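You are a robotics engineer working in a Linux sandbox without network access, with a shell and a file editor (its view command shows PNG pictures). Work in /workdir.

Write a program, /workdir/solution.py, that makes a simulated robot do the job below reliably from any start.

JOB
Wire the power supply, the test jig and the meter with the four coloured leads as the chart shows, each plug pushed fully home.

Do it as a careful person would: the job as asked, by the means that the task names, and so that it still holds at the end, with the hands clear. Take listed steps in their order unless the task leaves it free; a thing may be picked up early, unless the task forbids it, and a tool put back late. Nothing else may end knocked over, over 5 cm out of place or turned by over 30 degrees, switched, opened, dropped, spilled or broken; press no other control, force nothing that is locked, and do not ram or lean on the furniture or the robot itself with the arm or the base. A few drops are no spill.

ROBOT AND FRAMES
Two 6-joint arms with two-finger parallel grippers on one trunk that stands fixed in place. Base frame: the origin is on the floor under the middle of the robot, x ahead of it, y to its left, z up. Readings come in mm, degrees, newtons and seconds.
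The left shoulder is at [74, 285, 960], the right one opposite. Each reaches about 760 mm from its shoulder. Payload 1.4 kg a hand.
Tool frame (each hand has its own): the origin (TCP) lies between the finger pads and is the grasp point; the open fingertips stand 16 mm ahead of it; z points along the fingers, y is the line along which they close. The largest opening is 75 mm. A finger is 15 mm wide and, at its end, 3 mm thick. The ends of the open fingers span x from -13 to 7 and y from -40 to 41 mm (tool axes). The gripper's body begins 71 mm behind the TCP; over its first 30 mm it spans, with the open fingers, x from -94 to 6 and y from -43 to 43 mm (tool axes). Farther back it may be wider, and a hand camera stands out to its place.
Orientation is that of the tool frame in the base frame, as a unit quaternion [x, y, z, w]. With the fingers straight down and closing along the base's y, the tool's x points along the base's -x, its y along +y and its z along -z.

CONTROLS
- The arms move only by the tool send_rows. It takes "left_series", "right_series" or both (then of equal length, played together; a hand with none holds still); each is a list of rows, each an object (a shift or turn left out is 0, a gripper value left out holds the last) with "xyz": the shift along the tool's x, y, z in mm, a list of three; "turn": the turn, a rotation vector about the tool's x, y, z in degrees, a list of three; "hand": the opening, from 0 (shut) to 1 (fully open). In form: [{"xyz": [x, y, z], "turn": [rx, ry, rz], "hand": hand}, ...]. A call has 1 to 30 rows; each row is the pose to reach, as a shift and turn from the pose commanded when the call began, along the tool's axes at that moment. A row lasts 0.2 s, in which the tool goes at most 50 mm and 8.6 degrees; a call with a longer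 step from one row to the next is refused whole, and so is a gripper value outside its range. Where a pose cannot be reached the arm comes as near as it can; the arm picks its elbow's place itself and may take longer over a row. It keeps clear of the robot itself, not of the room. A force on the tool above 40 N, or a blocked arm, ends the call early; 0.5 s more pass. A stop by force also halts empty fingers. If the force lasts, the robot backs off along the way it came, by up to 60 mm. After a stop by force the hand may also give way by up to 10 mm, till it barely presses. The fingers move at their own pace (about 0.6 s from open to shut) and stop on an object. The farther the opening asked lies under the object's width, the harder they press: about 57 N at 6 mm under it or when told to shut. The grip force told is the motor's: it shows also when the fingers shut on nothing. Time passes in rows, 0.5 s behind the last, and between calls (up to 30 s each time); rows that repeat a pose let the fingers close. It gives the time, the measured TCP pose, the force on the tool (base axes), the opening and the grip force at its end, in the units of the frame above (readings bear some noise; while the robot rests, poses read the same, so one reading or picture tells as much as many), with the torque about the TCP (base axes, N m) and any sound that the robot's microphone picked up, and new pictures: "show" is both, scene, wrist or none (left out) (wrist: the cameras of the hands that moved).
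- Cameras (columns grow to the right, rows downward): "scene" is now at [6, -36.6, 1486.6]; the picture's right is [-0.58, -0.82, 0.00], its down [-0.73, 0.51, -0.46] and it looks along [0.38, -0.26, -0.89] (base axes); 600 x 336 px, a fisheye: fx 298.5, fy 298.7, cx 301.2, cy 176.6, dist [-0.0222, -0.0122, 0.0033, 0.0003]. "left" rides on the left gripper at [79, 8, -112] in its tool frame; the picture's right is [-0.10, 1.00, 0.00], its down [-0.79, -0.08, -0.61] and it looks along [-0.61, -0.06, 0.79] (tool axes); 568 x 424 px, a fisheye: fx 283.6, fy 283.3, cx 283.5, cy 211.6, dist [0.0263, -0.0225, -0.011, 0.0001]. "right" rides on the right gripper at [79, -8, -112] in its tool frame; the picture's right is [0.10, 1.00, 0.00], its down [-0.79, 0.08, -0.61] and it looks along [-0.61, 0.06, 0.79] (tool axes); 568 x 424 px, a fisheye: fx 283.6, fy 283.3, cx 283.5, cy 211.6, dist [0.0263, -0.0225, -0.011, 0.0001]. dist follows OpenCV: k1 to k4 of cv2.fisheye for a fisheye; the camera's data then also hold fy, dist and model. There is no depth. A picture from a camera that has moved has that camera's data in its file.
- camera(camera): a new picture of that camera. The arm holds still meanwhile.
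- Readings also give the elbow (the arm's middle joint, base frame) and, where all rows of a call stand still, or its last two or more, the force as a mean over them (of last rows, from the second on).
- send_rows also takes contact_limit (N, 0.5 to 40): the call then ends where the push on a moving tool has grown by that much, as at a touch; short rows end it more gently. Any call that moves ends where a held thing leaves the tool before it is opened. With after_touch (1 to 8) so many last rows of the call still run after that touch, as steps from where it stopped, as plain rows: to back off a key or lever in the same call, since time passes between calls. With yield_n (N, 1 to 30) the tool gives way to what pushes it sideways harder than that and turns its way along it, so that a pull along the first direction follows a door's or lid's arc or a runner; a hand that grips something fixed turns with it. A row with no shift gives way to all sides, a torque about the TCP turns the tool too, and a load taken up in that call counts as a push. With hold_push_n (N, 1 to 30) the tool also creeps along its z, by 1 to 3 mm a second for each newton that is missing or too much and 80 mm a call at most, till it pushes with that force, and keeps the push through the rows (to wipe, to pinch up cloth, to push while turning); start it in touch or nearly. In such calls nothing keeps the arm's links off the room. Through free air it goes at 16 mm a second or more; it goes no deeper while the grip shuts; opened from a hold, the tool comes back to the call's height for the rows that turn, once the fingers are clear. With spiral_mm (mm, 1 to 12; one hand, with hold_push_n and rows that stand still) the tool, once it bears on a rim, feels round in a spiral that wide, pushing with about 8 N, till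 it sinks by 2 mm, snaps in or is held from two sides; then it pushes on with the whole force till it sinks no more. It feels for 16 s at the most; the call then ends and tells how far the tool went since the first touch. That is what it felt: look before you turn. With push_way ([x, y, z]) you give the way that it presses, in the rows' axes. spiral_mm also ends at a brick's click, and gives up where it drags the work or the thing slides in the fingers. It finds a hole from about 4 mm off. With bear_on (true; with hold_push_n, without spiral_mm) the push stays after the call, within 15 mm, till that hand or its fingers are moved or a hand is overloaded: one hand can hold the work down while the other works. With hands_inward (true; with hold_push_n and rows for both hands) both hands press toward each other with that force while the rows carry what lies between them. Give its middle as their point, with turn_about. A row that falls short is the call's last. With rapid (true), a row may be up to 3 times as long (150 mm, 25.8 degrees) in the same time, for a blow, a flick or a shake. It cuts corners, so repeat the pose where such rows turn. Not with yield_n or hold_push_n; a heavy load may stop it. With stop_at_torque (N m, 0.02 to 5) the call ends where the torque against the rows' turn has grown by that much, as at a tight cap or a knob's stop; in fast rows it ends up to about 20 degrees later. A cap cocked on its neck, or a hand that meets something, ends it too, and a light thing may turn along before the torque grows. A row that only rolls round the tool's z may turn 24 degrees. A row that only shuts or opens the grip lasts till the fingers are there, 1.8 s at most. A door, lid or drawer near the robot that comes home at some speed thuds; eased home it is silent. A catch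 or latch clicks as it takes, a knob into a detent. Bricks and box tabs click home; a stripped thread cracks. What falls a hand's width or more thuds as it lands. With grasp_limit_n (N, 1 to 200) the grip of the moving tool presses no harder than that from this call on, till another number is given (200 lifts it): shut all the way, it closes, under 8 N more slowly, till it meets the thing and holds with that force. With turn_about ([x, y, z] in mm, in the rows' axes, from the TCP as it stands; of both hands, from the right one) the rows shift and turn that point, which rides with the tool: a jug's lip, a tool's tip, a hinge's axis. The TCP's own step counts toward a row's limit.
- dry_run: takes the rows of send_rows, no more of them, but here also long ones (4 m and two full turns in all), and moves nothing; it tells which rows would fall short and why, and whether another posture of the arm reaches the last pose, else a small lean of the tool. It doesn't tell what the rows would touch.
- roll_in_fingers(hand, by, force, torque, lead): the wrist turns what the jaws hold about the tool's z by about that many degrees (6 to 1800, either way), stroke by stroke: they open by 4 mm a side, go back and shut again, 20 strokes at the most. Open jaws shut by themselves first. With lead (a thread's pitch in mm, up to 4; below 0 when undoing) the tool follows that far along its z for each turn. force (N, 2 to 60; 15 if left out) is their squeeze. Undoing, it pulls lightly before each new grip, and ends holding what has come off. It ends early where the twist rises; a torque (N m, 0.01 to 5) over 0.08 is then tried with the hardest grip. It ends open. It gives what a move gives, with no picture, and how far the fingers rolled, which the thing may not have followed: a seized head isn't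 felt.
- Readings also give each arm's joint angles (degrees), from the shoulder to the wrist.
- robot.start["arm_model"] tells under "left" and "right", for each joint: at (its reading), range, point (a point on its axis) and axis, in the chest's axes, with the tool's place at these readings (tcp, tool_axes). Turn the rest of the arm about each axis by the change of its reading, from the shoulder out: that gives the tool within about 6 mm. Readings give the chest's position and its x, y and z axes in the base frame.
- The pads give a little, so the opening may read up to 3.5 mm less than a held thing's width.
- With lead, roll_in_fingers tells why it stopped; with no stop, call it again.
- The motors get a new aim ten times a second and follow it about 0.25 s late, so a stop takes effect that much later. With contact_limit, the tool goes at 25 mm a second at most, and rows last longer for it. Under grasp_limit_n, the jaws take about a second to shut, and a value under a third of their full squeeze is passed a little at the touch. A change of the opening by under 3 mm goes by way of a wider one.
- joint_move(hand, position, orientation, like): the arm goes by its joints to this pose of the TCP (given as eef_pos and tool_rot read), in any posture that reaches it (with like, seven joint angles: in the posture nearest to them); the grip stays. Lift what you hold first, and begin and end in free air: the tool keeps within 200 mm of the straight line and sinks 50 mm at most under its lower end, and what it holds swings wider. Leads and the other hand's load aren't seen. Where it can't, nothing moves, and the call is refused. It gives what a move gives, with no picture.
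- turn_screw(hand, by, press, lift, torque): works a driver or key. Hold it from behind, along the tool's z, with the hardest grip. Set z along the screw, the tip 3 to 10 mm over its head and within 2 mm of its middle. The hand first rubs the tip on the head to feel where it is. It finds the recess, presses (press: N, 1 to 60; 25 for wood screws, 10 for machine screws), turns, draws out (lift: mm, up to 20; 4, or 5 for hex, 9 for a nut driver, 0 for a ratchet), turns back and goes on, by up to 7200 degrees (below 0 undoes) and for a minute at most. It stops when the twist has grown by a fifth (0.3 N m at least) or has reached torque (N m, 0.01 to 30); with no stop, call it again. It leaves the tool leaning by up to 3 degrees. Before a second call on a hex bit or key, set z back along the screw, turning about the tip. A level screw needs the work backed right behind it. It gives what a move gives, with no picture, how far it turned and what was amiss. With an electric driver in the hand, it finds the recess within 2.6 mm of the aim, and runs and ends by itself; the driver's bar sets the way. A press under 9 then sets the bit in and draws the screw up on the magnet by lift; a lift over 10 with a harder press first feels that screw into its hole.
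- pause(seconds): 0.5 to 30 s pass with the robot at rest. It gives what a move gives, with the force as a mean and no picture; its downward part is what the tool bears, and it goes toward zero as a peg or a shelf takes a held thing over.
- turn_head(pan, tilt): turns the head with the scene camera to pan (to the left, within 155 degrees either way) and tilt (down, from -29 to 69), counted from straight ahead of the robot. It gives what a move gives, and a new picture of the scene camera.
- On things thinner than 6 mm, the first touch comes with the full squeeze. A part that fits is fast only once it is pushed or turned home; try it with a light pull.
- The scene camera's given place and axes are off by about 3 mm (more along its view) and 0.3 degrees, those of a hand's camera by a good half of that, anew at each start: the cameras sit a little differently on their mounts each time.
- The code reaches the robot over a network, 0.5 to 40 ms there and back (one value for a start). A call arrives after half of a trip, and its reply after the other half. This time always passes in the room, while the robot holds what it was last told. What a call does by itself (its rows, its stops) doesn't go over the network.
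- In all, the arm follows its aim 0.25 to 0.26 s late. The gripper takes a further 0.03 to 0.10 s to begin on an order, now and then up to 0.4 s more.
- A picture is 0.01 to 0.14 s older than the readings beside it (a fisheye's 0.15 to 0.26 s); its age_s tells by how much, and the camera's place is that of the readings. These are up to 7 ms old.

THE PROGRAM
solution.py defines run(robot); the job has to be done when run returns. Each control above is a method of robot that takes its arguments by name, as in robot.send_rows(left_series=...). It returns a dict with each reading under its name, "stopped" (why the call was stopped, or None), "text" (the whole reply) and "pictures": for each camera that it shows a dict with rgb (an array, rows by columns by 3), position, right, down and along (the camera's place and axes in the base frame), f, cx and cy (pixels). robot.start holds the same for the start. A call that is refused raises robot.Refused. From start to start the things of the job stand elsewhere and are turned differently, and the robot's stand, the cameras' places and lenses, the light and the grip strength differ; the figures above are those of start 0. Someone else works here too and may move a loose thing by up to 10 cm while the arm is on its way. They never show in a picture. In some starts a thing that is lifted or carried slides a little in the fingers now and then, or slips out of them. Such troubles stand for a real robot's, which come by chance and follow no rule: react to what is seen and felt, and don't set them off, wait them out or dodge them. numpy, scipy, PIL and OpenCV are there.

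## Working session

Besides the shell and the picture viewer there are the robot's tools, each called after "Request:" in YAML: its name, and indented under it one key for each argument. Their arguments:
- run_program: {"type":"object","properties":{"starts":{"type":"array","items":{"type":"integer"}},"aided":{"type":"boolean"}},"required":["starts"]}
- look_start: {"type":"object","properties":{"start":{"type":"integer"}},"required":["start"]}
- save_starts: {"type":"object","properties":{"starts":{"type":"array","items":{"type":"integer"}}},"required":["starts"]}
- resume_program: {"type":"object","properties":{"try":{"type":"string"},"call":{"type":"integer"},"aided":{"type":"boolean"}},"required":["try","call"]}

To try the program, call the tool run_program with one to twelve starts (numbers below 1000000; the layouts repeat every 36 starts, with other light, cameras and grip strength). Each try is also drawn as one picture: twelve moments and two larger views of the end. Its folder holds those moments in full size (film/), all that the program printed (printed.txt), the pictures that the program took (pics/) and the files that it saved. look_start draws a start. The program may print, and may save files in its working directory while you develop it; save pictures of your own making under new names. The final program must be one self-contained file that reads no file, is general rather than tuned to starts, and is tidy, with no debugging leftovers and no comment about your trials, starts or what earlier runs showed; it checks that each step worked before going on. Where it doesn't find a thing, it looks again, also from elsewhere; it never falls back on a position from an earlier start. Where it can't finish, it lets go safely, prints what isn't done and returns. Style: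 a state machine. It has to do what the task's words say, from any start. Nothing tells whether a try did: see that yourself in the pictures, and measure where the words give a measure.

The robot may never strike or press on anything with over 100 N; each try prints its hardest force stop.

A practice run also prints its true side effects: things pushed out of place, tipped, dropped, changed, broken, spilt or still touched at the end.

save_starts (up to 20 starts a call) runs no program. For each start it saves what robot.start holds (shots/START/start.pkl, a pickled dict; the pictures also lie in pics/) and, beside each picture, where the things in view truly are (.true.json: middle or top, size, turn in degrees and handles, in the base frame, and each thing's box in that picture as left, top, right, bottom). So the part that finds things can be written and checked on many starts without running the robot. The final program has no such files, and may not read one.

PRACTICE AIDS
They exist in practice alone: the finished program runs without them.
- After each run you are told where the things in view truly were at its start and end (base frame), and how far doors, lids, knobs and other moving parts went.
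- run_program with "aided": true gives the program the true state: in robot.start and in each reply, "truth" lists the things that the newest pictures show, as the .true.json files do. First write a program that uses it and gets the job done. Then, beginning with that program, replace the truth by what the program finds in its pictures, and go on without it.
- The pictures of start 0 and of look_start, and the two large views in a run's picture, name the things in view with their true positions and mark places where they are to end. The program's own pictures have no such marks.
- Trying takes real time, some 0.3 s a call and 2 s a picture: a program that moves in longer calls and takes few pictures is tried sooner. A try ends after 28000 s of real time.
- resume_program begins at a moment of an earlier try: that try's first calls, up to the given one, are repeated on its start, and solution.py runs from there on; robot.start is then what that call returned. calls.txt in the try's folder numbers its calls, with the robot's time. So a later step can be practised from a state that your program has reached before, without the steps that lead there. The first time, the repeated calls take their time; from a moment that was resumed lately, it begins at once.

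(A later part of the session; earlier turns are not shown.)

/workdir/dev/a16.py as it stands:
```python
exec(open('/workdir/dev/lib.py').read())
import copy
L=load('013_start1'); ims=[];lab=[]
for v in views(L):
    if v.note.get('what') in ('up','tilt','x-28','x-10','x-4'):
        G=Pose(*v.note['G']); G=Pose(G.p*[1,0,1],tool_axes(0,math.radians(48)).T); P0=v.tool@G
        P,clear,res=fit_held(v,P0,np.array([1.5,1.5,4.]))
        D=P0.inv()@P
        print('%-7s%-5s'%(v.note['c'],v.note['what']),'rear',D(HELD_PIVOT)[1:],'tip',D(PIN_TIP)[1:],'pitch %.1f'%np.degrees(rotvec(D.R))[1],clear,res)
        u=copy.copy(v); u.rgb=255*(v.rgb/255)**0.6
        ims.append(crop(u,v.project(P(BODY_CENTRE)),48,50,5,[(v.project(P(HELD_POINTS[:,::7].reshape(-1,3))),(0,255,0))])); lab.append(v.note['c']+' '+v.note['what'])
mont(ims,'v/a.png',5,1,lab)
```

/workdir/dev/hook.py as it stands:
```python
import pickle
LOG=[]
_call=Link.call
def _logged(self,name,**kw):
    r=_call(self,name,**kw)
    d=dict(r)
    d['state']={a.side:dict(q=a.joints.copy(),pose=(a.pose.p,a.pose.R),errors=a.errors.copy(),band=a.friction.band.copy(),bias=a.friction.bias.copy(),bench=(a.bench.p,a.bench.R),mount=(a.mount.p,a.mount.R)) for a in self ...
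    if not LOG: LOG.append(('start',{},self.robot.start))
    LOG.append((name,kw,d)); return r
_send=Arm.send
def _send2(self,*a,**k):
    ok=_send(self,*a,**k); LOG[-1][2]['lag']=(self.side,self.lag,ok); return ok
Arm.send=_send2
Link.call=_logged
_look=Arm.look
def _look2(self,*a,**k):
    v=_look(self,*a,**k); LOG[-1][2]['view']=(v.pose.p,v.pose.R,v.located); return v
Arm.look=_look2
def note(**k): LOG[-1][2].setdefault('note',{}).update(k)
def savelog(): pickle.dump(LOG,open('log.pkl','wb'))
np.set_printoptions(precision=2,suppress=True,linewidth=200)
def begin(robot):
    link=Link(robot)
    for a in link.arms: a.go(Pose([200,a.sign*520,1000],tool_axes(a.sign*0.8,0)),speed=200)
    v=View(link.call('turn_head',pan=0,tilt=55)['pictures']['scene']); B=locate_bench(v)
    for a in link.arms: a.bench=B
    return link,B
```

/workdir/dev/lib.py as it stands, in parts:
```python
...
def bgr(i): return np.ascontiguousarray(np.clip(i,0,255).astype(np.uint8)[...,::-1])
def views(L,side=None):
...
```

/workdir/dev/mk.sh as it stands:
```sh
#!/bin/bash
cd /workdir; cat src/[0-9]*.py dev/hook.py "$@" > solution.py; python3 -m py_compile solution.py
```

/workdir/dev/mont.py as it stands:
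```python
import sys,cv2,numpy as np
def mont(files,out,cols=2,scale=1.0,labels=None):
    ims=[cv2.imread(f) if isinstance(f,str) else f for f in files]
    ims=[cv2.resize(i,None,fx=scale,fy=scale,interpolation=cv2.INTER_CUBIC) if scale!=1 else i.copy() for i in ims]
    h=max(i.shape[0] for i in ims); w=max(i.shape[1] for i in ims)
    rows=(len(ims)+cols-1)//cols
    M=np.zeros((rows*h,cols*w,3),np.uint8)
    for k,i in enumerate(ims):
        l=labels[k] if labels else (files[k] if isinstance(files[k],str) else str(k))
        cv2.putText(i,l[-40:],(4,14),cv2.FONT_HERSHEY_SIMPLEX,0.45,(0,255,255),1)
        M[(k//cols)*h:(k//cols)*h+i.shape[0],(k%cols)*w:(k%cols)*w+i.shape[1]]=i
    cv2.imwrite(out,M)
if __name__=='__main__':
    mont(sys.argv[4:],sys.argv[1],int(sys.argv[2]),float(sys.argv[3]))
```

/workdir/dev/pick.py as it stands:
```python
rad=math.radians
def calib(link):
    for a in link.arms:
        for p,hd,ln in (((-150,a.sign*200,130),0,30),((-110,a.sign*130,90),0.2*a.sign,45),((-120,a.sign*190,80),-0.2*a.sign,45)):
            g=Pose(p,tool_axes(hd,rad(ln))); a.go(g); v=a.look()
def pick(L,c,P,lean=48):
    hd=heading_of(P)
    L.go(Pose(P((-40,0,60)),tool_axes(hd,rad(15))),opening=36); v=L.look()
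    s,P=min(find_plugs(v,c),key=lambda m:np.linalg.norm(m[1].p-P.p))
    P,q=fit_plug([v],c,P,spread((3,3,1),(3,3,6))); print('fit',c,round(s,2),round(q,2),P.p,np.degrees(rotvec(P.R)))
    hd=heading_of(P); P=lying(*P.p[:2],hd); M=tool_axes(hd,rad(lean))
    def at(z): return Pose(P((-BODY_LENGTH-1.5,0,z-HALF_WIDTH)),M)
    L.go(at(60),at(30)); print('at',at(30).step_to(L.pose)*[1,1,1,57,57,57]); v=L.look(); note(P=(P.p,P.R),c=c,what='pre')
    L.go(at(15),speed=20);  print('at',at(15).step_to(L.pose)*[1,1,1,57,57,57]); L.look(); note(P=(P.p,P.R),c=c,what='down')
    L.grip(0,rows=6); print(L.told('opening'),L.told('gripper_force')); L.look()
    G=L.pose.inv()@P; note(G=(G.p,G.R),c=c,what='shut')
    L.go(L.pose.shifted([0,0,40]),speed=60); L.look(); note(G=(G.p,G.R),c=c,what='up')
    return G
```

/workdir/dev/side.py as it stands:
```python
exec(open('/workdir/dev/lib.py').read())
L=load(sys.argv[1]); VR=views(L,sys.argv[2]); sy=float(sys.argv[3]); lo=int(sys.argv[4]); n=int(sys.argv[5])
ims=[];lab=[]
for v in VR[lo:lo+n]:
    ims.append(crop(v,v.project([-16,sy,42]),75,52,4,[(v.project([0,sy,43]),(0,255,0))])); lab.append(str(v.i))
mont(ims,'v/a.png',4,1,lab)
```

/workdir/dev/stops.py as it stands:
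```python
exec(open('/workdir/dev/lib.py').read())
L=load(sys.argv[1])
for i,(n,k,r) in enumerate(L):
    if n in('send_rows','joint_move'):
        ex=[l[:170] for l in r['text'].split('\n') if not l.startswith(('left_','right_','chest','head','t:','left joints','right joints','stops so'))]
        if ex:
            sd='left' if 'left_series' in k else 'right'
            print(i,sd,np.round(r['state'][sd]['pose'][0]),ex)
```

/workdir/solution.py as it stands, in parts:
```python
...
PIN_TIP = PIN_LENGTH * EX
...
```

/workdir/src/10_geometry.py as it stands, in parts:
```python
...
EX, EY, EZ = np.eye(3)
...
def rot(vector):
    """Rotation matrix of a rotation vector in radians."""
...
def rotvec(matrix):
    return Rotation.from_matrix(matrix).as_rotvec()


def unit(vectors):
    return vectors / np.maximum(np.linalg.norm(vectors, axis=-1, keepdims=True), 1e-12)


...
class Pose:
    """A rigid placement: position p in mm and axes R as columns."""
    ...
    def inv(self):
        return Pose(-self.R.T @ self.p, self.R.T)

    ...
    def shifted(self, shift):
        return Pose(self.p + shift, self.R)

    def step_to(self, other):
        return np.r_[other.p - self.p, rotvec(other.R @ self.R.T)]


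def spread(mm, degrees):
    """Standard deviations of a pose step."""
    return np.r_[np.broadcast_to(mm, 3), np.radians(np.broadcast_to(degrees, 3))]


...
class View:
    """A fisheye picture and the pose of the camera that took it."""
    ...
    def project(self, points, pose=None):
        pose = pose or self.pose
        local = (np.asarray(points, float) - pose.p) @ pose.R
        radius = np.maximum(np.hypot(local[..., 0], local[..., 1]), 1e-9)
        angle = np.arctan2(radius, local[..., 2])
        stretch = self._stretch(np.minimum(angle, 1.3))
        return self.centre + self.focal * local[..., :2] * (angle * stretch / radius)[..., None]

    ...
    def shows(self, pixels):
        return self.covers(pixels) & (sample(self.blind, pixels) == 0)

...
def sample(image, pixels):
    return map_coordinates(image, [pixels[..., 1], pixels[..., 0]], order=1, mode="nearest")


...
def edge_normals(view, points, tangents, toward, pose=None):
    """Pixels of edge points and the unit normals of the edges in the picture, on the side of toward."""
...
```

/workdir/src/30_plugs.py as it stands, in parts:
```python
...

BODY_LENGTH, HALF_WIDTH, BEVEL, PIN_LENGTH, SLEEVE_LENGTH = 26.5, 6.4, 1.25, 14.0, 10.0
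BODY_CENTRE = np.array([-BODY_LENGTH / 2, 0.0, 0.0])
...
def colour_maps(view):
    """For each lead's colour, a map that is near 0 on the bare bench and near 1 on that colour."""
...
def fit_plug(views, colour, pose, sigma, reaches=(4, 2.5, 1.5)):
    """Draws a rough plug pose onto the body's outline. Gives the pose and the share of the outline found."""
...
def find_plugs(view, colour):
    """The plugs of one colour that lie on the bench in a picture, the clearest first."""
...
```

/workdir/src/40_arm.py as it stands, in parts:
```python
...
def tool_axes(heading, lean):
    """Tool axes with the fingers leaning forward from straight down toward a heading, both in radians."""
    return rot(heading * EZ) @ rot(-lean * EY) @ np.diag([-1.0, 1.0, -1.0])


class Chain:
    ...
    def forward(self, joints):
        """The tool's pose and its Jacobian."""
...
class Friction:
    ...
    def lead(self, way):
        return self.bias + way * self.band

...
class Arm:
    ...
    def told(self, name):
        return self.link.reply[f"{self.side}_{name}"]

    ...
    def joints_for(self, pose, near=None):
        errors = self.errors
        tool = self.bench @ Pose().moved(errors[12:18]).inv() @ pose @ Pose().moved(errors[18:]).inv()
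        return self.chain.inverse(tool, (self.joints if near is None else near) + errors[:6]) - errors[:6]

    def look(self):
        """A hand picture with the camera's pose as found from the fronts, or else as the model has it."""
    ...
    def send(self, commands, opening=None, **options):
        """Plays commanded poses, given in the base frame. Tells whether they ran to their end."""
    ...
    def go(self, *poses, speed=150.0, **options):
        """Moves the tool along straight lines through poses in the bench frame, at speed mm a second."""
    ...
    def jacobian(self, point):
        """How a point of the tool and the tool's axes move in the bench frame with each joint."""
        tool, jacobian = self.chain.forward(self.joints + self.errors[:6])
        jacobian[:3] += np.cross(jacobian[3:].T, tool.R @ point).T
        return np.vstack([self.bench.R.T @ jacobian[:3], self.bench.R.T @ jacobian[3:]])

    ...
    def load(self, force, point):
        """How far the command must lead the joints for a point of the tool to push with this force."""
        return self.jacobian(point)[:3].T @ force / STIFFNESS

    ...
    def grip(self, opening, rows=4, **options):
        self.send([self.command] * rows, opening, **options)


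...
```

View /workdir/v/a.png

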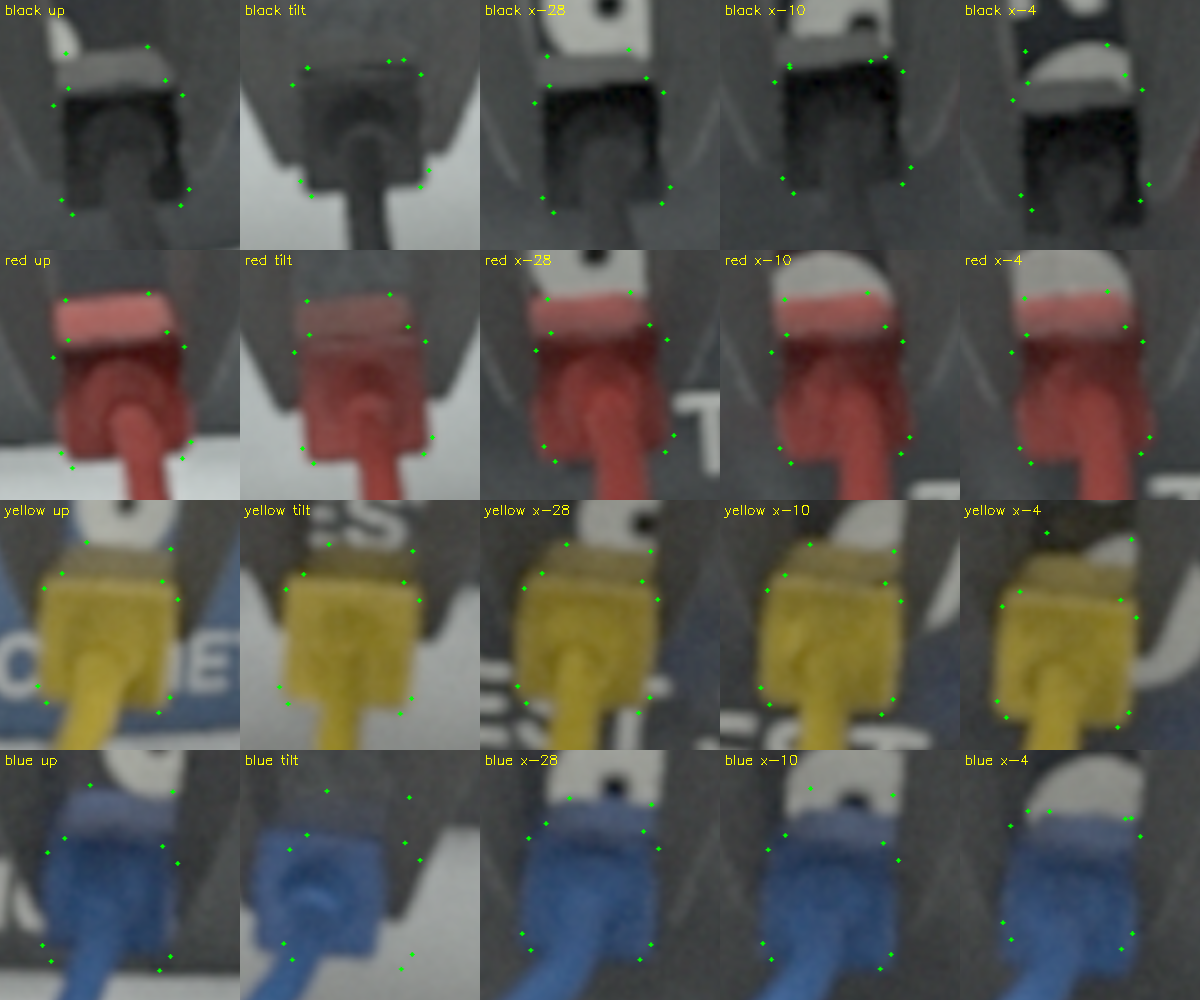

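```bash
cd /workdir; cat > src/35_held.py <<'E'
def held_edges():
    """The outline of a held plug in its own hand's camera (top, bottom, sides): points, tangents, inward ways."""
    shares = np.linspace(-0.7, 0.7, 8)[:, None] * HALF_WIDTH
    corners = np.array([-0.8, -0.7, -0.6, -0.5, 0.5, 0.6, 0.7, 0.8])[:, None] * HALF_WIDTH
    rear, top, side = -BODY_LENGTH * EX, HALF_WIDTH * EZ, HALF_WIDTH * EY
    edges = ((top + shares * EY, EY, -EZ), (rear - top + corners * EY, EY, EZ),
             (rear + side + shares * EZ, EZ, -EY), (rear - side + shares * EZ, EZ, EY))
    return tuple(np.array(column) for column in zip(*edges))


HELD_POINTS, HELD_TANGENTS, HELD_INWARD = held_edges()
HELD_PIVOT = np.array([5.0 - BODY_LENGTH, 0.0, 0.0])


def edge_profiles(view, layers, pose, points, tangents, inward, offsets):
    """The mean inward slope of some images across straight edges, at offsets in pixels, and the edges' normals."""
    count = points.shape[1]
    pixels, normals = edge_normals(view, pose(points.reshape(-1, 3)), np.repeat(tangents, count, axis=0) @ pose.R.T,
                                   np.repeat(inward, count, axis=0) @ pose.R.T)
    pixels, normals = pixels.reshape(-1, count, 2), normals.reshape(-1, count, 2)
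    lines = pixels[:, :, None] + offsets[:, None] * normals[:, :, None]
    profiles = np.array([sample(layer, lines).mean(axis=1) for layer in layers])
    pitch = offsets[1] - offsets[0]
    return gaussian_filter1d(profiles, 0.7 / pitch, axis=2, order=1) / pitch, unit(normals.mean(axis=1))


def fit_held(view, colour, guess, sigma):
    """The pose of the plug between the fingers, near a guess, and how clearly each of its edges shows."""
    maps = colour_maps(view)
    layers = [maps[colour] + 0.3 * maps["black"]] + list(np.moveaxis(view.rgb, -1, 0))
    offsets, steps = np.arange(-22, 22.1, 0.25), np.linspace(-3, 3, 37)
    trials = np.stack(np.meshgrid(steps, steps, steps), axis=-1).reshape(-1, 3)
    middles = HELD_POINTS.mean(axis=1)
    pose = guess
    for doubt in (sigma, np.minimum(sigma, (0.3, 0.4, 1.5))):
        slopes, normals = edge_profiles(view, layers, pose, HELD_POINTS, HELD_TANGENTS, HELD_INWARD, offsets)
        clarity, steepness = slopes[0], np.linalg.norm(slopes[1:], axis=0)
        effects = np.stack([((view.project(slid(pose, change)(middles)) - view.project(pose(middles)))
                             * normals).sum(axis=1) for change in np.eye(3)], axis=1)
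        places = (trials * doubt) @ effects.T
        merit = sum(np.sqrt(np.clip(np.interp(places[:, k], offsets, clarity[k], 0, 0), 0, 0.3))
                    for k in range(len(middles)))
        best = (merit - 0.015 * (trials ** 2).sum(axis=1)).argmax()
        near = np.abs(offsets - places[best][:, None]) < 1.3
        found = offsets[np.where(near, steepness, 0).argmax(axis=1)]
        clear = np.where(near, clarity, 0).max(axis=1)
        weights = np.minimum(clear / 0.12, 1.0) / 0.3
        change = np.linalg.lstsq(np.vstack([effects * weights[:, None], np.diag(1 / doubt)]),
                                 np.r_[found * weights, 0, 0, 0], rcond=None)[0]
        pose = slid(pose, change)
    return pose, clear, found - effects @ change


def slid(pose, change):
    """A plug's pose after it has slid sideways and upward by so many mm and nosed down by so many degrees."""
    turn = rot(math.radians(change[2]) * EY)
    return pose @ Pose(HELD_PIVOT - turn @ HELD_PIVOT + (0.0, change[0], change[1]), turn)


E
sed -i 's/= 26.5, 6.4, 1.25, 14.0/= 26.5, 6.15, 0.8, 14.0/' src/30_plugs.py
sed -i "s/fit_held(v,P0/fit_held(v,v.note['c'],P0/" dev/a16.py; python3 dev/a16.py
```

```text
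black  up    rear [ 2.47 -2.17] tip [ 2.47 -8.18] pitch 9.7 [0.38 0.23 0.23 0.34] [-0.01 -0.06  0.75  0.75]
black  tilt  rear [ 2.59 -1.98] tip [ 2.59 -6.33] pitch 7.0 [0.11 0.5  0.17 0.21] [-0.01 -0.03  0.11  0.14]
black  x-28  rear [ 2.53 -1.52] tip [ 2.53 -1.44] pitch -0.1 [0.21 0.16 0.25 0.31] [-0.01  0.03  0.61  0.64]
black  x-10  rear [ 2.53 -2.09] tip [ 2.53 -7.45] pitch 8.7 [0.47 0.16 0.24 0.3 ] [0.02 0.04 0.61 0.64]
black  x-4   rear [ 2.46 -1.46] tip [ 2.46 -1.75] pitch 0.5 [0.25 0.18 0.27 0.37] [-0.03 -0.1   0.61  0.64]
red    up    rear [ 2.55 -0.78] tip [2.55 0.05] pitch -1.4 [0.11 0.28 0.15 0.2 ] [ 0.01 -0.03  0.61  0.64]
red    tilt  rear [ 2.56 -0.82] tip [ 2.56 -0.19] pitch -1.0 [0.07 0.28 0.18 0.19] [0. 0. 0. 0.]
red    x-28  rear [ 2.38 -0.87] tip [ 2.38 -0.89] pitch 0.0 [0.19 0.15 0.14 0.16] [-0.02 -0.01 -1.   -1.  ]
red    x-10  rear [ 2.92 -0.97] tip [ 2.92 -0.82] pitch -0.2 [0.19 0.11 0.13 0.16] [-0.02 -0.01 -0.39 -0.36]
red    x-4   rear [ 2.97 -0.93] tip [ 2.97 -0.59] pitch -0.6 [0.17 0.1  0.12 0.15] [-0.01 -0.05 -0.28 -0.21]
yellow up    rear [0.9  0.59] tip [0.9  0.07] pitch 0.8 [0.1  0.19 0.15 0.18] [-0.01 -0.03 -0.61 -0.63]
yellow tilt  rear [1.02 0.53] tip [ 1.02 -0.37] pitch 1.5 [0.12 0.21 0.14 0.16] [ 0.    0.   -0.25 -0.25]
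yellow x-28  rear [0.87 0.64] tip [ 0.87 -0.45] pitch 1.7 [0.11 0.2  0.1  0.13] [ 0.    0.   -0.53 -0.47]
yellow x-10  rear [ 1.03 -1.15] tip [1.03 0.79] pitch -3.1 [0.09 0.16 0.11 0.11] [-0.   -0.06 -0.35 -0.4 ]
yellow x-4   rear [0.92 0.38] tip [0.92 0.34] pitch 0.1 [0.07 0.09 0.1  0.14] [-0.14 -0.04 -0.53 -0.47]
blue   up    rear [ 1.6  -1.13] tip [ 1.6  -0.28] pitch -1.4 [0.1  0.15 0.14 0.12] [-0.08 -0.09 -1.26 -1.24]
blue   tilt  rear [ 1.03 -2.39] tip [ 1.03 -8.23] pitch 9.5 [0.08 0.19 0.14 0.14] [ 0.09 -0.01 -0.28 -0.22]
blue   x-28  rear [ 0.91 -1.37] tip [ 0.91 -2.26] pitch 1.4 [0.13 0.09 0.11 0.11] [ 0.01  0.06 -0.73 -0.77]
blue   x-10  rear [ 0.87 -1.42] tip [ 0.87 -1.98] pitch 0.9 [0.09 0.1  0.12 0.12] [-0.01 -0.05 -0.74 -0.76]
blue   x-4   rear [ 0.87 -1.41] tip [ 0.87 -1.74] pitch 0.5 [0.15 0.09 0.11 0.11] [ 0.    0.   -0.78 -0.72]
```

```bash
cd /workdir; python3 - <<'E'
s=open('src/35_held.py').read()
s=s.replace('''    """The mean inward slope of some images across straight edges, at offsets in pixels, and the edges' normals."""''','''    """Mean values and inward slopes of some images across straight edges, and the edges' normals."""''')
s=s.replace("    return gaussian_filter1d(profiles,","    return profiles, gaussian_filter1d(profiles,")
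s=s.replace("        slopes, normals = edge_profiles(view, layers, pose, HELD_POINTS, HELD_TANGENTS, HELD_INWARD, offsets)","        levels, slopes, normals = edge_profiles(view, layers, pose, HELD_POINTS, HELD_TANGENTS, HELD_INWARD, offsets)")
s=s.replace("        best = (merit -","        merit -= np.clip(np.interp(places[:, 0] - 2.5, offsets, levels[0, 0]), 0, 1)\n        best = (merit -")
open('src/35_held.py','w').write(s)
E
python3 dev/a16.py | grep -E "black|x-"
cat > dev/e11.py <<'E'
def run(robot):
    try:
        link,B=begin(robot); L,Rr=link.arms
        head=View(link.reply['pictures']['scene']); head.pose=B.inv()@head.told
        calib(link); c,sy='red',50; A,O=L,Rr
        Ps=sorted((p for s,p in find_plugs(head,c)[:2]),key=lambda p:abs(p.p[1]))
        O.go(O.pose.shifted([-30,0,80]),Pose((-150,O.sign*400,150),tool_axes(0,rad(30))))
        G=pick(A,c,Ps[0]); G=Pose(G.p*[1,0,1],tool_axes(0,rad(48)).T)
        def to(x,dy=0,dz=0,pitch=0): return Pose((x,sy+dy,43+dz),rot(rad(pitch)*EY))@Pose(-PIN_TIP)@G.inv()
        def measure(sig):
            v=A.look(); P,cl,res=fit_held(v,c,v.tool@G,np.array(sig)); D=(v.tool@G).inv()@P; print('held',D(PIN_TIP),np.degrees(rotvec(D.R))[1].round(1),cl); note(G=(G.p,G.R),c=c,what='held'); return v.tool.inv()@P
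        A.go(to(-100,0,0,25)); G=measure([1.5,1.5,3.]); 
        A.go(to(-26)); G=measure([.5,.5,1.5]); tip=G(PIN_TIP)
        O.go(Pose((-85,sy+O.sign*190,80),tool_axes(-O.sign*rad(62),rad(25))),opening=75)
        rng=np.random.default_rng(0); S=np.array([0,sy,43.])
        for k in range(26):
            dy,dz=rng.uniform(-1.8,1.8,2)
            A.go(to(-14,dy,dz),speed=30,free=False); A.go(to(-2.5,dy,dz),speed=15); v=A.look(); a=v.tool(tip)-S; a0=A.pose(tip)
            A.go(to(6,a[1],a[2]),speed=10,free=False); b=A.pose(tip)-a0+a
            print(k,a,b,'IN' if b[0]>3 else '')
            if k<3: O.look()
            if k>=18 and b[0]>3: break
        O.look()
        q0=A.joints_for(to(14,b[1],b[2])); 
        ways=np.sign(q0-A.joints)
        for F in (2,4,6,8,10,12,14,16,19,22,25):
            here=A.pose; goal=A.joints_for(Pose(here.p+[2,0,0],to(0).R))
            aim=goal+A.friction.lead(ways)+A.load(F*EX,tip); cur=A.joints+A.lag
            ok=A.send([A.chain.forward(cur+(aim-cur)*s)[0] for s in (.33,.66,1,1,1)])
            print(F,ok,A.pose(tip)-S,np.degrees(to(0).step_to(A.pose)[3:]),A.told('ft_force'),[l for l in link.reply['text'].split('\n') if 'sound' in l or 'heard' in l or 'click' in l])
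            if F in (8,14,25): O.look()
            if not ok: break
        aim=A.joints+A.friction.bias; cur=A.joints+A.lag
        A.send([A.chain.forward(cur+(aim-cur)*s)[0] for s in (.2,.4,.6,.8,1,1,1)]); print('relaxed',A.pose(tip)-S); O.look(); A.look()
        A.grip(30); O.look(); A.look()
        A.go(A.pose.shifted([-20,0,40]),speed=60); A.look(); O.look()
        A.go(Pose((-75,sy,120),tool_axes(0,rad(5)))); A.look()
    finally:
        savelog()
E
dev/mk.sh dev/pick.py dev/e11.py
```

```text
black  up    rear [ 2.47 -2.17] tip [ 2.47 -8.18] pitch 9.7 [0.38 0.23 0.23 0.34] [-0.01 -0.06  0.75  0.75]
black  tilt  rear [ 2.59 -1.98] tip [ 2.59 -6.33] pitch 7.0 [0.11 0.5  0.17 0.21] [-0.01 -0.03  0.11  0.14]
black  x-28  rear [ 2.53 -1.52] tip [ 2.53 -1.44] pitch -0.1 [0.21 0.16 0.25 0.31] [-0.01  0.03  0.61  0.64]
black  x-10  rear [ 2.53 -1.39] tip [2.53 0.05] pitch -2.3 [0.11 0.16 0.24 0.31] [ 0.13 -0.    0.61  0.64]
black  x-4   rear [ 2.46 -1.46] tip [ 2.46 -1.75] pitch 0.5 [0.25 0.18 0.27 0.37] [-0.03 -0.1   0.61  0.64]
red    x-28  rear [ 2.38 -0.87] tip [ 2.38 -0.89] pitch 0.0 [0.19 0.15 0.14 0.16] [-0.02 -0.01 -1.   -1.  ]
red    x-10  rear [ 2.92 -0.97] tip [ 2.92 -0.82] pitch -0.2 [0.19 0.11 0.13 0.16] [-0.02 -0.01 -0.39 -0.36]
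red    x-4   rear [ 2.97 -0.93] tip [ 2.97 -0.59] pitch -0.6 [0.17 0.1  0.12 0.15] [-0.01 -0.05 -0.28 -0.21]
yellow x-28  rear [0.87 0.64] tip [ 0.87 -0.45] pitch 1.7 [0.11 0.2  0.1  0.13] [ 0.    0.   -0.53 -0.47]
yellow x-10  rear [ 1.03 -1.15] tip [1.03 0.79] pitch -3.1 [0.09 0.16 0.11 0.11] [-0.   -0.06 -0.35 -0.4 ]
yellow x-4   rear [0.91 0.4 ] tip [0.91 0.95] pitch -0.9 [0.07 0.08 0.1  0.14] [ 0.02  0.07 -0.55 -0.45]
blue   x-28  rear [ 0.91 -0.92] tip [0.91 2.86] pitch -6.1 [0.06 0.09 0.11 0.11] [-0.13 -0.03 -0.74 -0.76]
blue   x-10  rear [ 0.87 -1.05] tip [0.87 1.64] pitch -4.3 [0.09 0.1  0.12 0.12] [-0.05 -0.06 -0.74 -0.76]
blue   x-4   rear [ 0.87 -1.41] tip [ 0.87 -1.74] pitch 0.5 [0.15 0.09 0.11 0.11] [ 0.    0.   -0.78 -0.72]
```

Request:
run_program:
  starts: [1]
  aided: true

```text
start 1: the program ran to its end; ended at 256 s after 162 calls; force stops 0; side effects: none; picture: runs/016_start1/film.png
truly, at the start (base frame, mm): black test lead middle [351.0, 235.0, 743.0]; black plug middle [482.0, 265.0, 746.0], turned -111.0 degrees; black plug middle [428.0, 125.0, 746.0], turned -111.0 degrees; red test lead middle [284.0, -26.0, 744.0]; red plug middle [384.0, 62.0, 746.0], turned -84.0 degrees; red plug middle [406.0, -85.0, 746.0], turned -82.0 degrees; blue test lead middle [309.0, -54.0, 743.0]; blue plug middle [440.0, -17.0, 746.0], turned -107.0 degrees; blue plug middle [390.0, -159.0, 746.0], turned -108.0 degrees; yellow test lead middle [310.0, -240.0, 743.0]; yellow plug middle [444.0, -234.0, 746.0], turned -121.0 degrees; yellow plug middle [366.0, -362.0, 746.0], turned -121.0 degrees
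truly, at the end (base frame, mm): black test lead middle [351.0, 235.0, 743.0]; black plug middle [482.0, 265.0, 746.0], turned -111.0 degrees; black plug middle [428.0, 125.0, 746.0], turned -111.0 degrees; red test lead middle [352.0, 11.0, 744.0]; red plug middle [504.0, 45.0, 746.0], turned -101.0 degrees; red plug middle [410.0, -87.0, 746.0], turned -99.0 degrees; blue test lead middle [309.0, -54.0, 743.0]; blue plug middle [440.0, -17.0, 746.0], turned -107.0 degrees; blue plug middle [390.0, -159.0, 746.0], turned -108.0 degrees; yellow test lead middle [310.0, -240.0, 743.0]; yellow plug middle [444.0, -234.0, 746.0], turned -121.0 degrees; yellow plug middle [366.0, -362.0, 746.0], turned -121.0 degrees; spool of purple wire middle [545.0, -460.0, 763.0], turned -90.0 degrees; spool of grey wire middle [545.0, -545.0, 763.0], turned -90.0 degrees; carton of crimps middle [545.0, 460.0, 760.0], turned -91.0 degrees
fit red 0.8 1.0 [-141.33   64.02    5.81] [0.97 0.35 5.88]
at [-1.22 -0.25 -0.56 -0.39  0.18  0.04]
at [ 1.31 -0.32  1.57  0.2  -0.24 -0.38]
11.8 50.8
held [14.    2.73 -1.01] 0.6 [0.19 0.24 0.16 0.19]
held [13.84  0.29  3.62] -5.4 [0.11 0.16 0.13 0.17]
0 [-2.36  0.17  0.64] [-1.72 -0.89 -4.66] 
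1 [-2.28 -2.11 -2.4 ] [-1.56 -4.28 -6.68] 
2 [-1.09  0.58  3.32] [-0.66  0.33  3.  ] 
3 [-3.31  1.58 -0.37] [-1.69  1.14 -5.71] 
4 [-2.28 -0.1   2.43] [-1.2  -0.28  2.11] 
5 [-2.39  0.07 -2.32] [-1.66 -0.43 -6.4 ] 
6 [-2.77  1.78 -1.62] [-1.86  1.85 -6.49] 
7 [-3.2   0.83 -0.62] [-1.77  0.47 -6.09] 
8 [-2.3   1.55 -0.45] [-1.73  2.1  -6.16] 
9 [-2.58 -0.69 -0.3 ] [-1.64 -0.64 -4.98] 
10 [-2.31 -2.27 -2.06] [-1.49 -2.21 -6.54] 
11 [-2.37  1.23  1.51] [-1.58  0.83 -2.96] 
12 [-2.32  0.31 -0.34] [-2.    0.14 -5.53] 
13 [-2.29  1.23  1.47] [-1.79  2.15 -3.43] 
14 [-2.57  0.93  1.66] [-1.54  0.86 -3.55] 
15 [-2.79  1.25 -0.93] [-1.65  0.79 -6.22] 
16 [-2.49 -1.71  0.26] [-1.76 -2.08 -5.01] 
17 [-2.3   0.13 -0.95] [-1.58 -0.46 -5.93] 
18 [-4.26  1.31  0.9 ] [-1.29  0.85  1.82] 
19 [-2.33  0.06 -0.45] [-1.66  0.04 -5.24] 
20 [-2.32  0.23 -0.76] [-1.78  0.26 -4.57] 
21 [-2.32  0.94  0.31] [-1.63  0.02 -3.98] 
22 [-2.33 -1.14  1.91] [-1.74 -1.73 -4.18] 
23 [-2.33 -0.99  0.84] [-1.71 -1.31 -5.06] 
24 [-2.66 -0.87  1.31] [-1.35 -1.51 -3.8 ] 
25 [-2.28  0.46 -2.69] [-1.91  0.23 -7.29] 
2 True [-1.1   0.08 -6.87] [ 0.51  1.28 -0.48] [-3.0, -0.6, 3.1] []
4 True [-0.75  0.19 -6.62] [ 0.45  1.25 -0.41] [-6.5, -0.2, 2.9] []
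6 True [-0.2   0.2  -6.34] [ 0.47  1.14 -0.36] [-9.2, 1.7, 3.9] []
8 True [ 0.71  0.06 -5.86] [ 0.43  0.89 -0.29] [-9.5, 0.6, 3.7] []
10 True [ 1.61 -0.43 -5.11] [ 0.26  0.65 -0.28] [-14.1, 1.7, 3.9] []
12 True [ 1.87 -0.15 -5.28] [ 0.45  0.62 -0.45] [-15.7, 1.1, 3.6] []
14 True [ 2.41  0.27 -5.21] [ 0.45  0.62 -0.38] [-17.8, 2.3, 3.4] []
16 True [ 3.12  0.58 -5.  ] [ 0.44  0.62 -0.3 ] [-19.1, 0.5, 4.2] []
19 True [ 3.54  0.65 -4.66] [ 0.43  0.53 -0.26] [-25.9, 3.0, 3.5] []
22 False [ 1.2   2.23 -6.2 ] [ 1.04  1.01 -0.65] [-1.2, 1.3, 0.3] []
relaxed [ 0.34  2.09 -7.02]
```

```bash
cd /workdir; python3 dev/stops.py 016_start1 | cut -c1-300; python3 dev/side.py 016_start1 right 50 3 12
```

```text
151 left [-37.  49.  49.] ['stopped in row 5 (left hand): the arm was blocked; the commanded pose is now the measured one']
```

View /workdir/v/a.png

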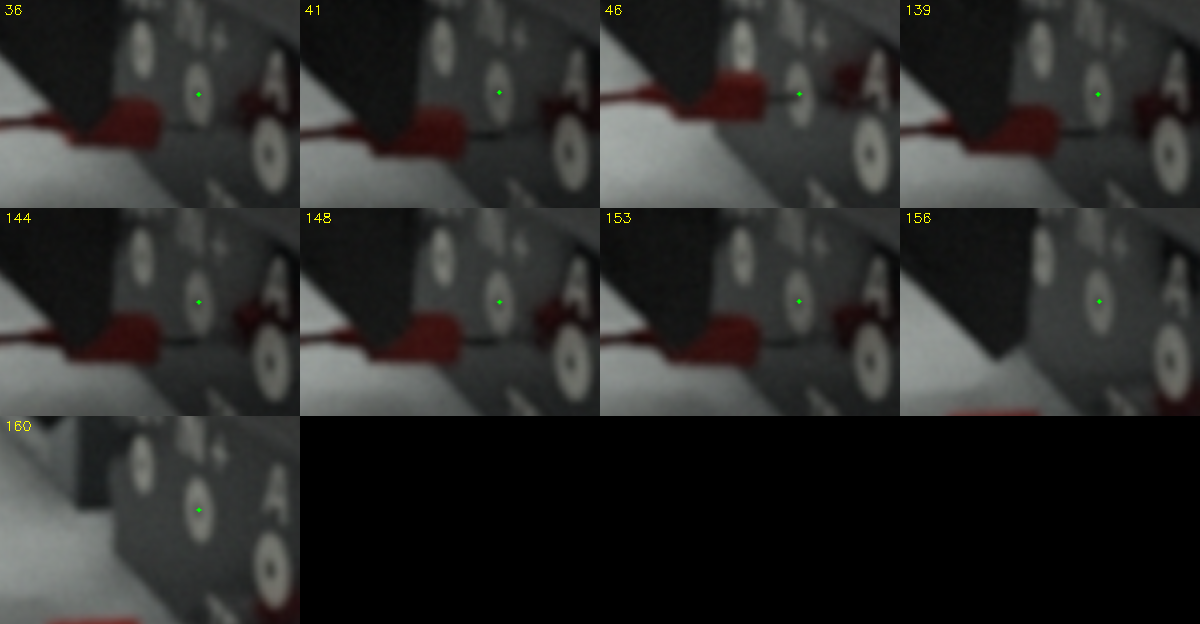

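```bash
cd /workdir; python3 - <<'E'
s=open('src/35_held.py').read()
s=s.replace('''    """Mean values and inward slopes of some images across straight edges, and the edges' normals."""''','''    """The mean inward slopes of some images across straight edges, at offsets in pixels, and the edges' normals."""''')
s=s.replace("    return profiles, gaussian_filter1d(profiles,","    return gaussian_filter1d(profiles,")
s=s.replace("        levels, slopes, normals =","        slopes, normals =")
s=s.replace("        merit -= np.clip(np.interp(places[:, 0] - 2.5, offsets, levels[0, 0]), 0, 1)\n","")
open('src/35_held.py','w').write(s)
s=open('dev/e11.py').read()
a=s.index("        for k in range(26)"); b=s.index("        A.grip(30)")
s=s[:a]+'''        def push(F,adv=2):
            here=A.pose; goal=A.joints_for(Pose(here.p+[adv,0,0],to(0).R)); ways=np.sign(np.linalg.solve(A.jacobian(tip),np.r_[np.sign(adv),0,0,0,0,0]))
            aim=goal+A.friction.lead(ways*abs(np.sign(adv)))+A.load(F*EX,tip); cur=A.joints+A.lag
            n=3+int(np.abs(aim-cur).max()/rad(3))
            ok=A.send([A.chain.forward(cur+(aim-cur)*min(1,(k+1)/n))[0] for k in range(n+2)])
            print('   ',F,ok,A.pose(tip)-S,np.degrees(to(0).step_to(A.pose)[3:]),A.told('ft_force'),[l for l in link.reply['text'].split('\\n') if not l.startswith(('left','right','chest','head','t:'))])
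            return ok
        for k,dy in enumerate((0,1.0,-1.0,0)):
            dz=1.5
            A.go(to(-14,dy,dz),speed=30,free=False); A.go(to(-2.5,dy,dz),speed=15); v=A.look(); a=v.tool(tip)-S
            A.go(to(6,a[1],a[2]),speed=10,free=False); b=A.pose(tip)-S
            print(k,a,b); O.look()
            for F in (2,4,6,8,10,12,14,16,18,20) if k in (0,3) else (3,6,9,12):
                if not push(F): break
            O.look(); push(0,0); O.look(); v=A.look(); print('  seen',v.tool(tip)-S)
            if k<3:
                for F in (-2,-4,-6,-8,-10,-12,-14,-16):
                    push(F,-2)
                    if A.pose(tip)[0]<1: break
'''+s[b:]
open('dev/e11.py','w').write(s)
E
sed -i 's/= 26.5, 6.15, 0.8, 14.0/= 26.0, 6.15, 0.8, 16.0/' src/30_plugs.py; dev/mk.sh dev/pick.py dev/e11.py
```

```text
(no output)
```

Request:
run_program:
  starts: [1]
  aided: true

```text
start 1: the program ran to its end; ended at 175 s after 118 calls; force stops 0; side effects: none; picture: runs/017_start1/film.png
truly, at the start (base frame, mm): black test lead middle [351.0, 235.0, 743.0]; black plug middle [482.0, 265.0, 746.0], turned -111.0 degrees; black plug middle [428.0, 125.0, 746.0], turned -111.0 degrees; red test lead middle [284.0, -26.0, 744.0]; red plug middle [384.0, 62.0, 746.0], turned -84.0 degrees; red plug middle [406.0, -85.0, 746.0], turned -82.0 degrees; blue test lead middle [309.0, -54.0, 743.0]; blue plug middle [440.0, -17.0, 746.0], turned -107.0 degrees; blue plug middle [390.0, -159.0, 746.0], turned -108.0 degrees; yellow test lead middle [310.0, -240.0, 743.0]; yellow plug middle [444.0, -234.0, 746.0], turned -121.0 degrees; yellow plug middle [366.0, -362.0, 746.0], turned -121.0 degrees
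truly, at the end (base frame, mm): black test lead middle [351.0, 235.0, 743.0]; black plug middle [482.0, 265.0, 746.0], turned -111.0 degrees; black plug middle [428.0, 125.0, 746.0], turned -111.0 degrees; red test lead middle [364.0, 10.0, 755.0]; red plug middle [523.0, 50.0, 785.0], turned -90.0 degrees; red plug middle [410.0, -88.0, 746.0], turned -100.0 degrees; blue test lead middle [309.0, -54.0, 743.0]; blue plug middle [440.0, -17.0, 746.0], turned -107.0 degrees; blue plug middle [390.0, -159.0, 746.0], turned -108.0 degrees; yellow test lead middle [310.0, -240.0, 743.0]; yellow plug middle [444.0, -234.0, 746.0], turned -121.0 degrees; yellow plug middle [366.0, -362.0, 746.0], turned -121.0 degrees; spool of purple wire middle [545.0, -460.0, 763.0], turned -90.0 degrees; spool of grey wire middle [545.0, -545.0, 763.0], turned -90.0 degrees; carton of crimps middle [545.0, 460.0, 760.0], turned -91.0 degrees
 0.21] [14.9, -2.1, -3.6] []
    -12 True [ 6.47 -2.22 -2.11] [-0.05 -0.47  0.44] [14.9, -0.6, -2.2] []
    -14 True [-58.55   2.87 -41.93] [ 5.51 11.07 -4.03] [-0.3, 1.9, 2.7] ['heard: pop']
1 [-1.9   0.66  2.25] [ 2.26 -0.4  -0.36]
    3 True [ 3.66 -0.32  0.15] [ 0.03  0.44 -0.26] [-8.2, 4.9, 3.2] []
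    6 True [ 5.41 -0.28  0.55] [-0.1   0.34 -0.19] [-10.8, 3.2, 2.4] []
    9 True [9.67 0.14 1.01] [-0.47 -0.13  0.11] [-15.0, 3.7, 0.6] []
    12 True [12.09  0.46  1.05] [-0.23 -0.38  0.12] [-20.7, 6.3, 1.6] []
    0 True [10.03  0.38 -0.05] [-0.02 -0.02 -0.2 ] [-3.8, 2.5, 1.6] []
  seen [ 9.52 -0.35 -0.2 ]
    -2 True [ 8.25 -1.57  0.05] [-0.34 -0.49 -0.23] [8.9, -5.6, -3.4] []
    -4 True [ 7.46 -1.94 -0.12] [-0.64 -0.54  0.13] [10.4, -2.5, -3.5] []
    -6 True [ 3.67 -2.6  -1.  ] [ 0.25 -0.42  0.3 ] [8.3, -2.4, -2.7] []
    -8 True [-33.54   0.49 -25.71] [ 3.45  6.23 -1.93] [3.4, -2.5, -0.7] []
2 [-2.84  0.04  0.46] [ 2.78 -0.17 -0.44]
    3 True [3.64 0.07 0.06] [ 0.4   0.29 -0.15] [-7.3, 3.0, 2.8] []
    6 True [ 5.27 -0.07  0.37] [ 0.14  0.08 -0.13] [-11.2, 3.1, 1.6] []
    9 True [9.7  0.06 0.86] [-0.21 -0.18  0.09] [-14.9, 5.2, 1.3] []
    12 True [12.24  0.38  1.42] [-0.05 -0.44  0.05] [-21.4, 5.9, 1.8] []
    0 True [10.21  1.06 -0.22] [ 0.26  0.04 -0.02] [-6.7, 3.4, 0.4] []
  seen [ 9.53 -0.23 -0.19]
    -2 True [ 7.85 -2.08 -0.1 ] [ 0.07 -0.27 -0.12] [6.7, -3.2, -2.7] []
    -4 True [ 7.19 -2.41 -0.24] [-0.38 -0.57  0.31] [10.3, -3.0, -3.3] []
    -6 True [ 3.99 -2.79 -1.05] [ 0.36 -0.79  0.54] [9.7, -3.1, -1.2] []
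    -8 True [-33.44  -0.5  -26.01] [ 3.38  6.08 -2.14] [3.6, -2.3, -0.4] []
3 [-0.87 -0.11  2.46] [ 2.38 -0.11 -0.24]
    2 True [ 3.15 -0.24  0.04] [ 0.3   0.84 -0.05] [-8.9, 3.5, 3.2] []
    4 True [ 3.85 -0.07  0.56] [ 0.33  0.63 -0.06] [-9.8, 3.8, 1.7] []
    6 True [5.19 0.1  0.5 ] [0.15 0.53 0.09] [-11.0, 2.7, 1.7] []
    8 True [8.64 0.22 0.92] [-0.26  0.23  0.18] [-11.2, 2.1, 0.2] []
    10 True [10.95  0.25  1.14] [-0.21  0.12  0.08] [-17.9, 5.3, 2.2] []
    12 True [12.38  0.14  1.47] [-0.01  0.01 -0.08] [-21.5, 6.3, 1.6] []
    14 True [16.88  0.54  2.15] [-0.45 -0.14  0.09] [-19.0, 3.3, -0.3] ['heard: snap']
    16 True [17.87  0.71  2.54] [-0.43 -0.19  0.23] [-25.0, 5.5, 1.5] []
    18 True [18.55  0.54  2.53] [-0.38  0.06  0.13] [-29.2, 7.1, 2.1] []
    20 True [18.94  0.68  2.72] [-0.28  0.07  0.18] [-31.0, 5.7, 1.8] []
    0 True [14.68  0.61 -0.2 ] [ 0.27  0.86 -0.33] [-4.7, 1.1, 1.9] []
  seen [13.81 -0.21 -0.25]
```

```bash
cd /workdir; python3 dev/side.py 017_start1 right 50 3 16
```

```text
(no output)
```

View /workdir/v/a.png

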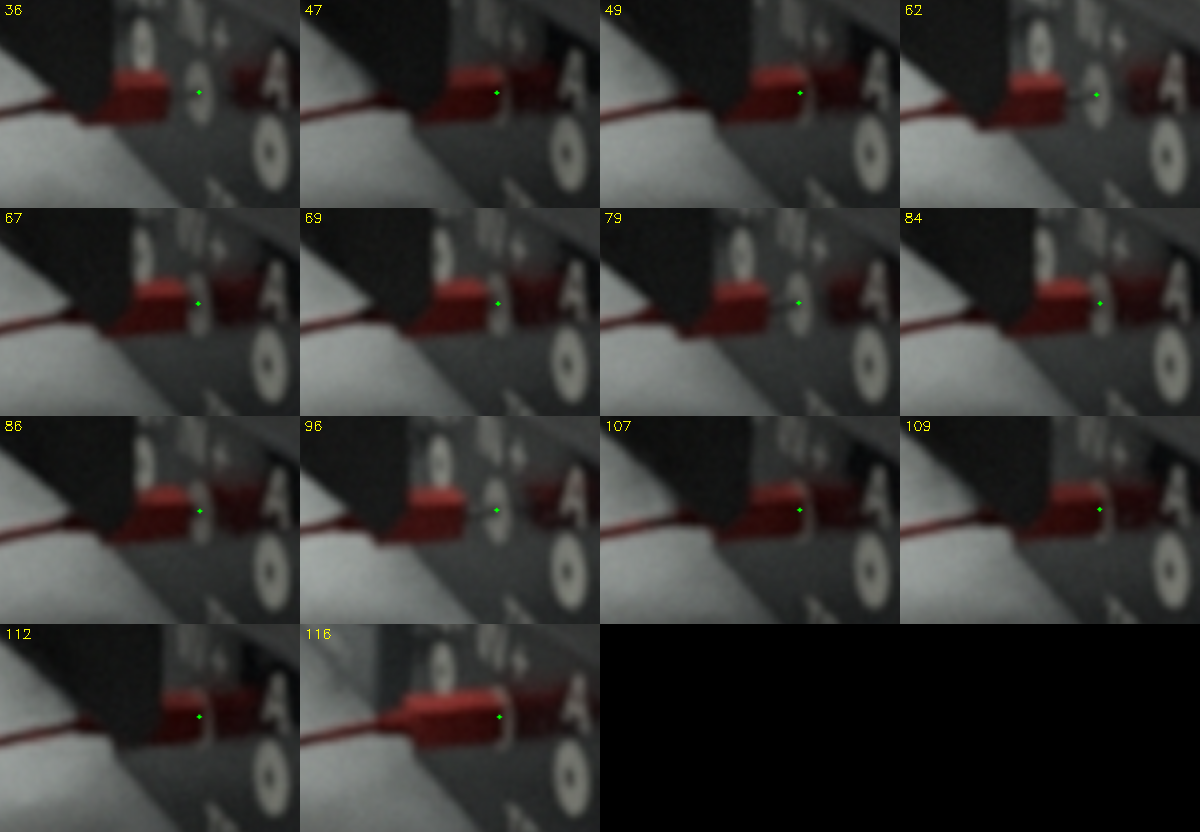

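```bash
cd /workdir; head -26 runs/017_start1/printed.txt | cut -c1-150; cat > dev/a17.py <<'E'
exec(open('/workdir/dev/lib.py').read())
L=load('017_start1'); V=views(L,'left')
mont([bgr(v.rgb[::-1,::-1]) for v in V[-4:]],'v/a.png',2,1)
for v in V[-2:]+views(L,'right')[-1:]:
    P,q=fit_plug([v],'red',Pose((-2,50,43)),spread((3,1,1),4)); print(v.located,P.p,np.degrees(rotvec(P.R)),q)
P,q=fit_plug(V[-2:]+views(L,'right')[-1:],'red',Pose((-2,50,43)),spread((3,2,2),5)); print(P.p,np.degrees(rotvec(P.R)),q)
for n,k,r in L:
    if 'snap' in r.get('text',''): print({a:b for a,b in r.items() if a not in('text','state','truth','pictures')}); break
E
python3 dev/a17.py
```

```text
fit red 0.79 1.0 [-141.3    63.94    5.88] [ 0.08 -0.99  6.14]
at [-0.92  0.79 -1.32  0.55  0.26 -0.02]
at [-0.56  1.1   0.34 -0.13 -0.12  0.03]
11.8 50.9
held [16.    2.82 -0.94] -0.3 [0.18 0.22 0.15 0.19]
held [16.   -0.35 -0.38] 0.4 [0.1  0.12 0.15 0.21]
0 [-2.75  0.32  2.96] [ 2.6  -0.44  0.33]
    2 True [ 3.21 -0.68  0.13] [ 0.17  0.8  -0.28] [-10.1, 3.7, 2.1] []
    4 True [ 4.51 -0.67  0.83] [ 0.11  0.67 -0.18] [-11.8, 4.5, 2.6] []
    6 True [ 5.46 -0.31  0.92] [ 0.03  0.56 -0.11] [-12.2, 3.6, 1.4] []
    8 True [ 8.93 -0.47  1.31] [-0.25  0.08  0.11] [-12.2, 3.8, 2.1] []
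    10 True [11.19 -0.98  1.78] [ 0.05  0.01 -0.1 ] [-16.6, 3.4, 3.1] []
    12 True [12.79 -0.27  2.  ] [ 0.11 -0.03 -0.04] [-21.9, 7.7, 2.0] []
    14 True [16.76  0.25  1.98] [-0.18 -0.17  0.17] [-20.6, 4.9, 0.1] ['heard: snap']
    16 True [18.02 -0.07  2.48] [ 0.02 -0.24  0.01] [-25.9, 6.2, 3.1] []
    18 True [18.59  0.3   2.86] [ 0.22 -0.03  0.01] [-29.5, 7.4, 1.7] []
    20 True [19.12  0.45  3.  ] [0.29 0.   0.01] [-32.3, 7.5, 2.6] []
    0 True [15.92  1.61  1.35] [ 0.71  0.57 -0.31] [-3.9, 1.0, 1.8] []
  seen [13.82 -0.6  -0.07]
    -2 True [12.69 -1.45  0.54] [ 0.07 -0.08 -0.28] [7.6, -4.0, -3.1] []
    -4 True [12.23 -1.95  0.26] [-0.13 -0.33 -0.12] [12.0, -3.5, -3.3] []
    -6 True [11.43 -1.98 -0.35] [-0.18 -0.33 -0.01] [11.2, -2.0, -3.3] []
    -8 True [10.16 -1.94 -0.54] [-0.48 -0.59  0.35] [15.5, -3.5, -4.0] []
    -10 True [ 8.47 -2.15 -1.76] [-0.32 -0.37  0.21] [14.9, -2.1, -3.6] []
    -12 True [ 6.47 -2.22 -2.11] [-0.05 -0.47  0.44] [14.9, -0.6, -2.2] []
    -14 True [-58.55   2.87 -41.93] [ 5.51 11.07 -4.03] [-0.3, 1.9, 2.7] ['heard: pop']
True [-3.53 50.7  44.26] [ 7.18 -3.93  1.94] 0.8636363636363636
True [-2.3  50.27 43.82] [12.98 -0.27  0.08] 0.8604651162790697
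True [-2.07 50.46 43.84] [3.02 0.79 0.64] 0.7906976744186046
[-2.25 50.67 43.88] [8.9  0.34 0.91] 0.7364341085271318
{'stopped': None, 't': 79.2, 'left_eef_pos': [508.6, 53.9, 793.4], 'left_tool_rot': [-0.009, 0.92, 0.002, 0.393], 'left_ft_force': [-20.6, 4.9, 0.1], 'left_mean force': [-20.41, 4.62, 1.2], 'left_ft_torque': [-0.03, 0.01, 0.15], 'left_opening': 11.8, 'left_gripper_force': 51.0, 'left_joint angles': [34.6, 41.3, 0.0, 102.2, -3.9, 114.8, 26.4], 'left_elbow': [219.9, 189.8, 1158.0], 'right_eef_pos': [455.1, -133.6, 827.0], 'right_tool_rot': [-0.487, 0.843, 0.111, 0.2], 'right_ft_force': [-7.0, -2.1, -0.4], 'right_mean force': [-6.36, -2.5, 0.68], 'right_ft_torque': [-0.04, -0.06, -0.07], 'right_opening': 74.9, 'right_gripper_force': 0.1, 'right_joint angles': [20.0, 30.6, 0.0, 102.3, 26.2, 73.7, -37.0], 'right_elbow': [204.9, -247.1, 1187.1], "left joints allow a turn about the tool's z of": [140.0, -90.0], 'chest position': [-0.2, 0.1, 960.0], 'chest axes': [[1.0, 0.0, 0.0002], [0.0, 1.0, 0.0], [-0.0002, 0.0, 1.0]], 'head pan, tilt': [-0.1, 55.0], 'heard': 'snap', 'lag': ('left', array([-0.04, -0.  , -0.08, -0.22,  0.08, -0.01]), True)}
```

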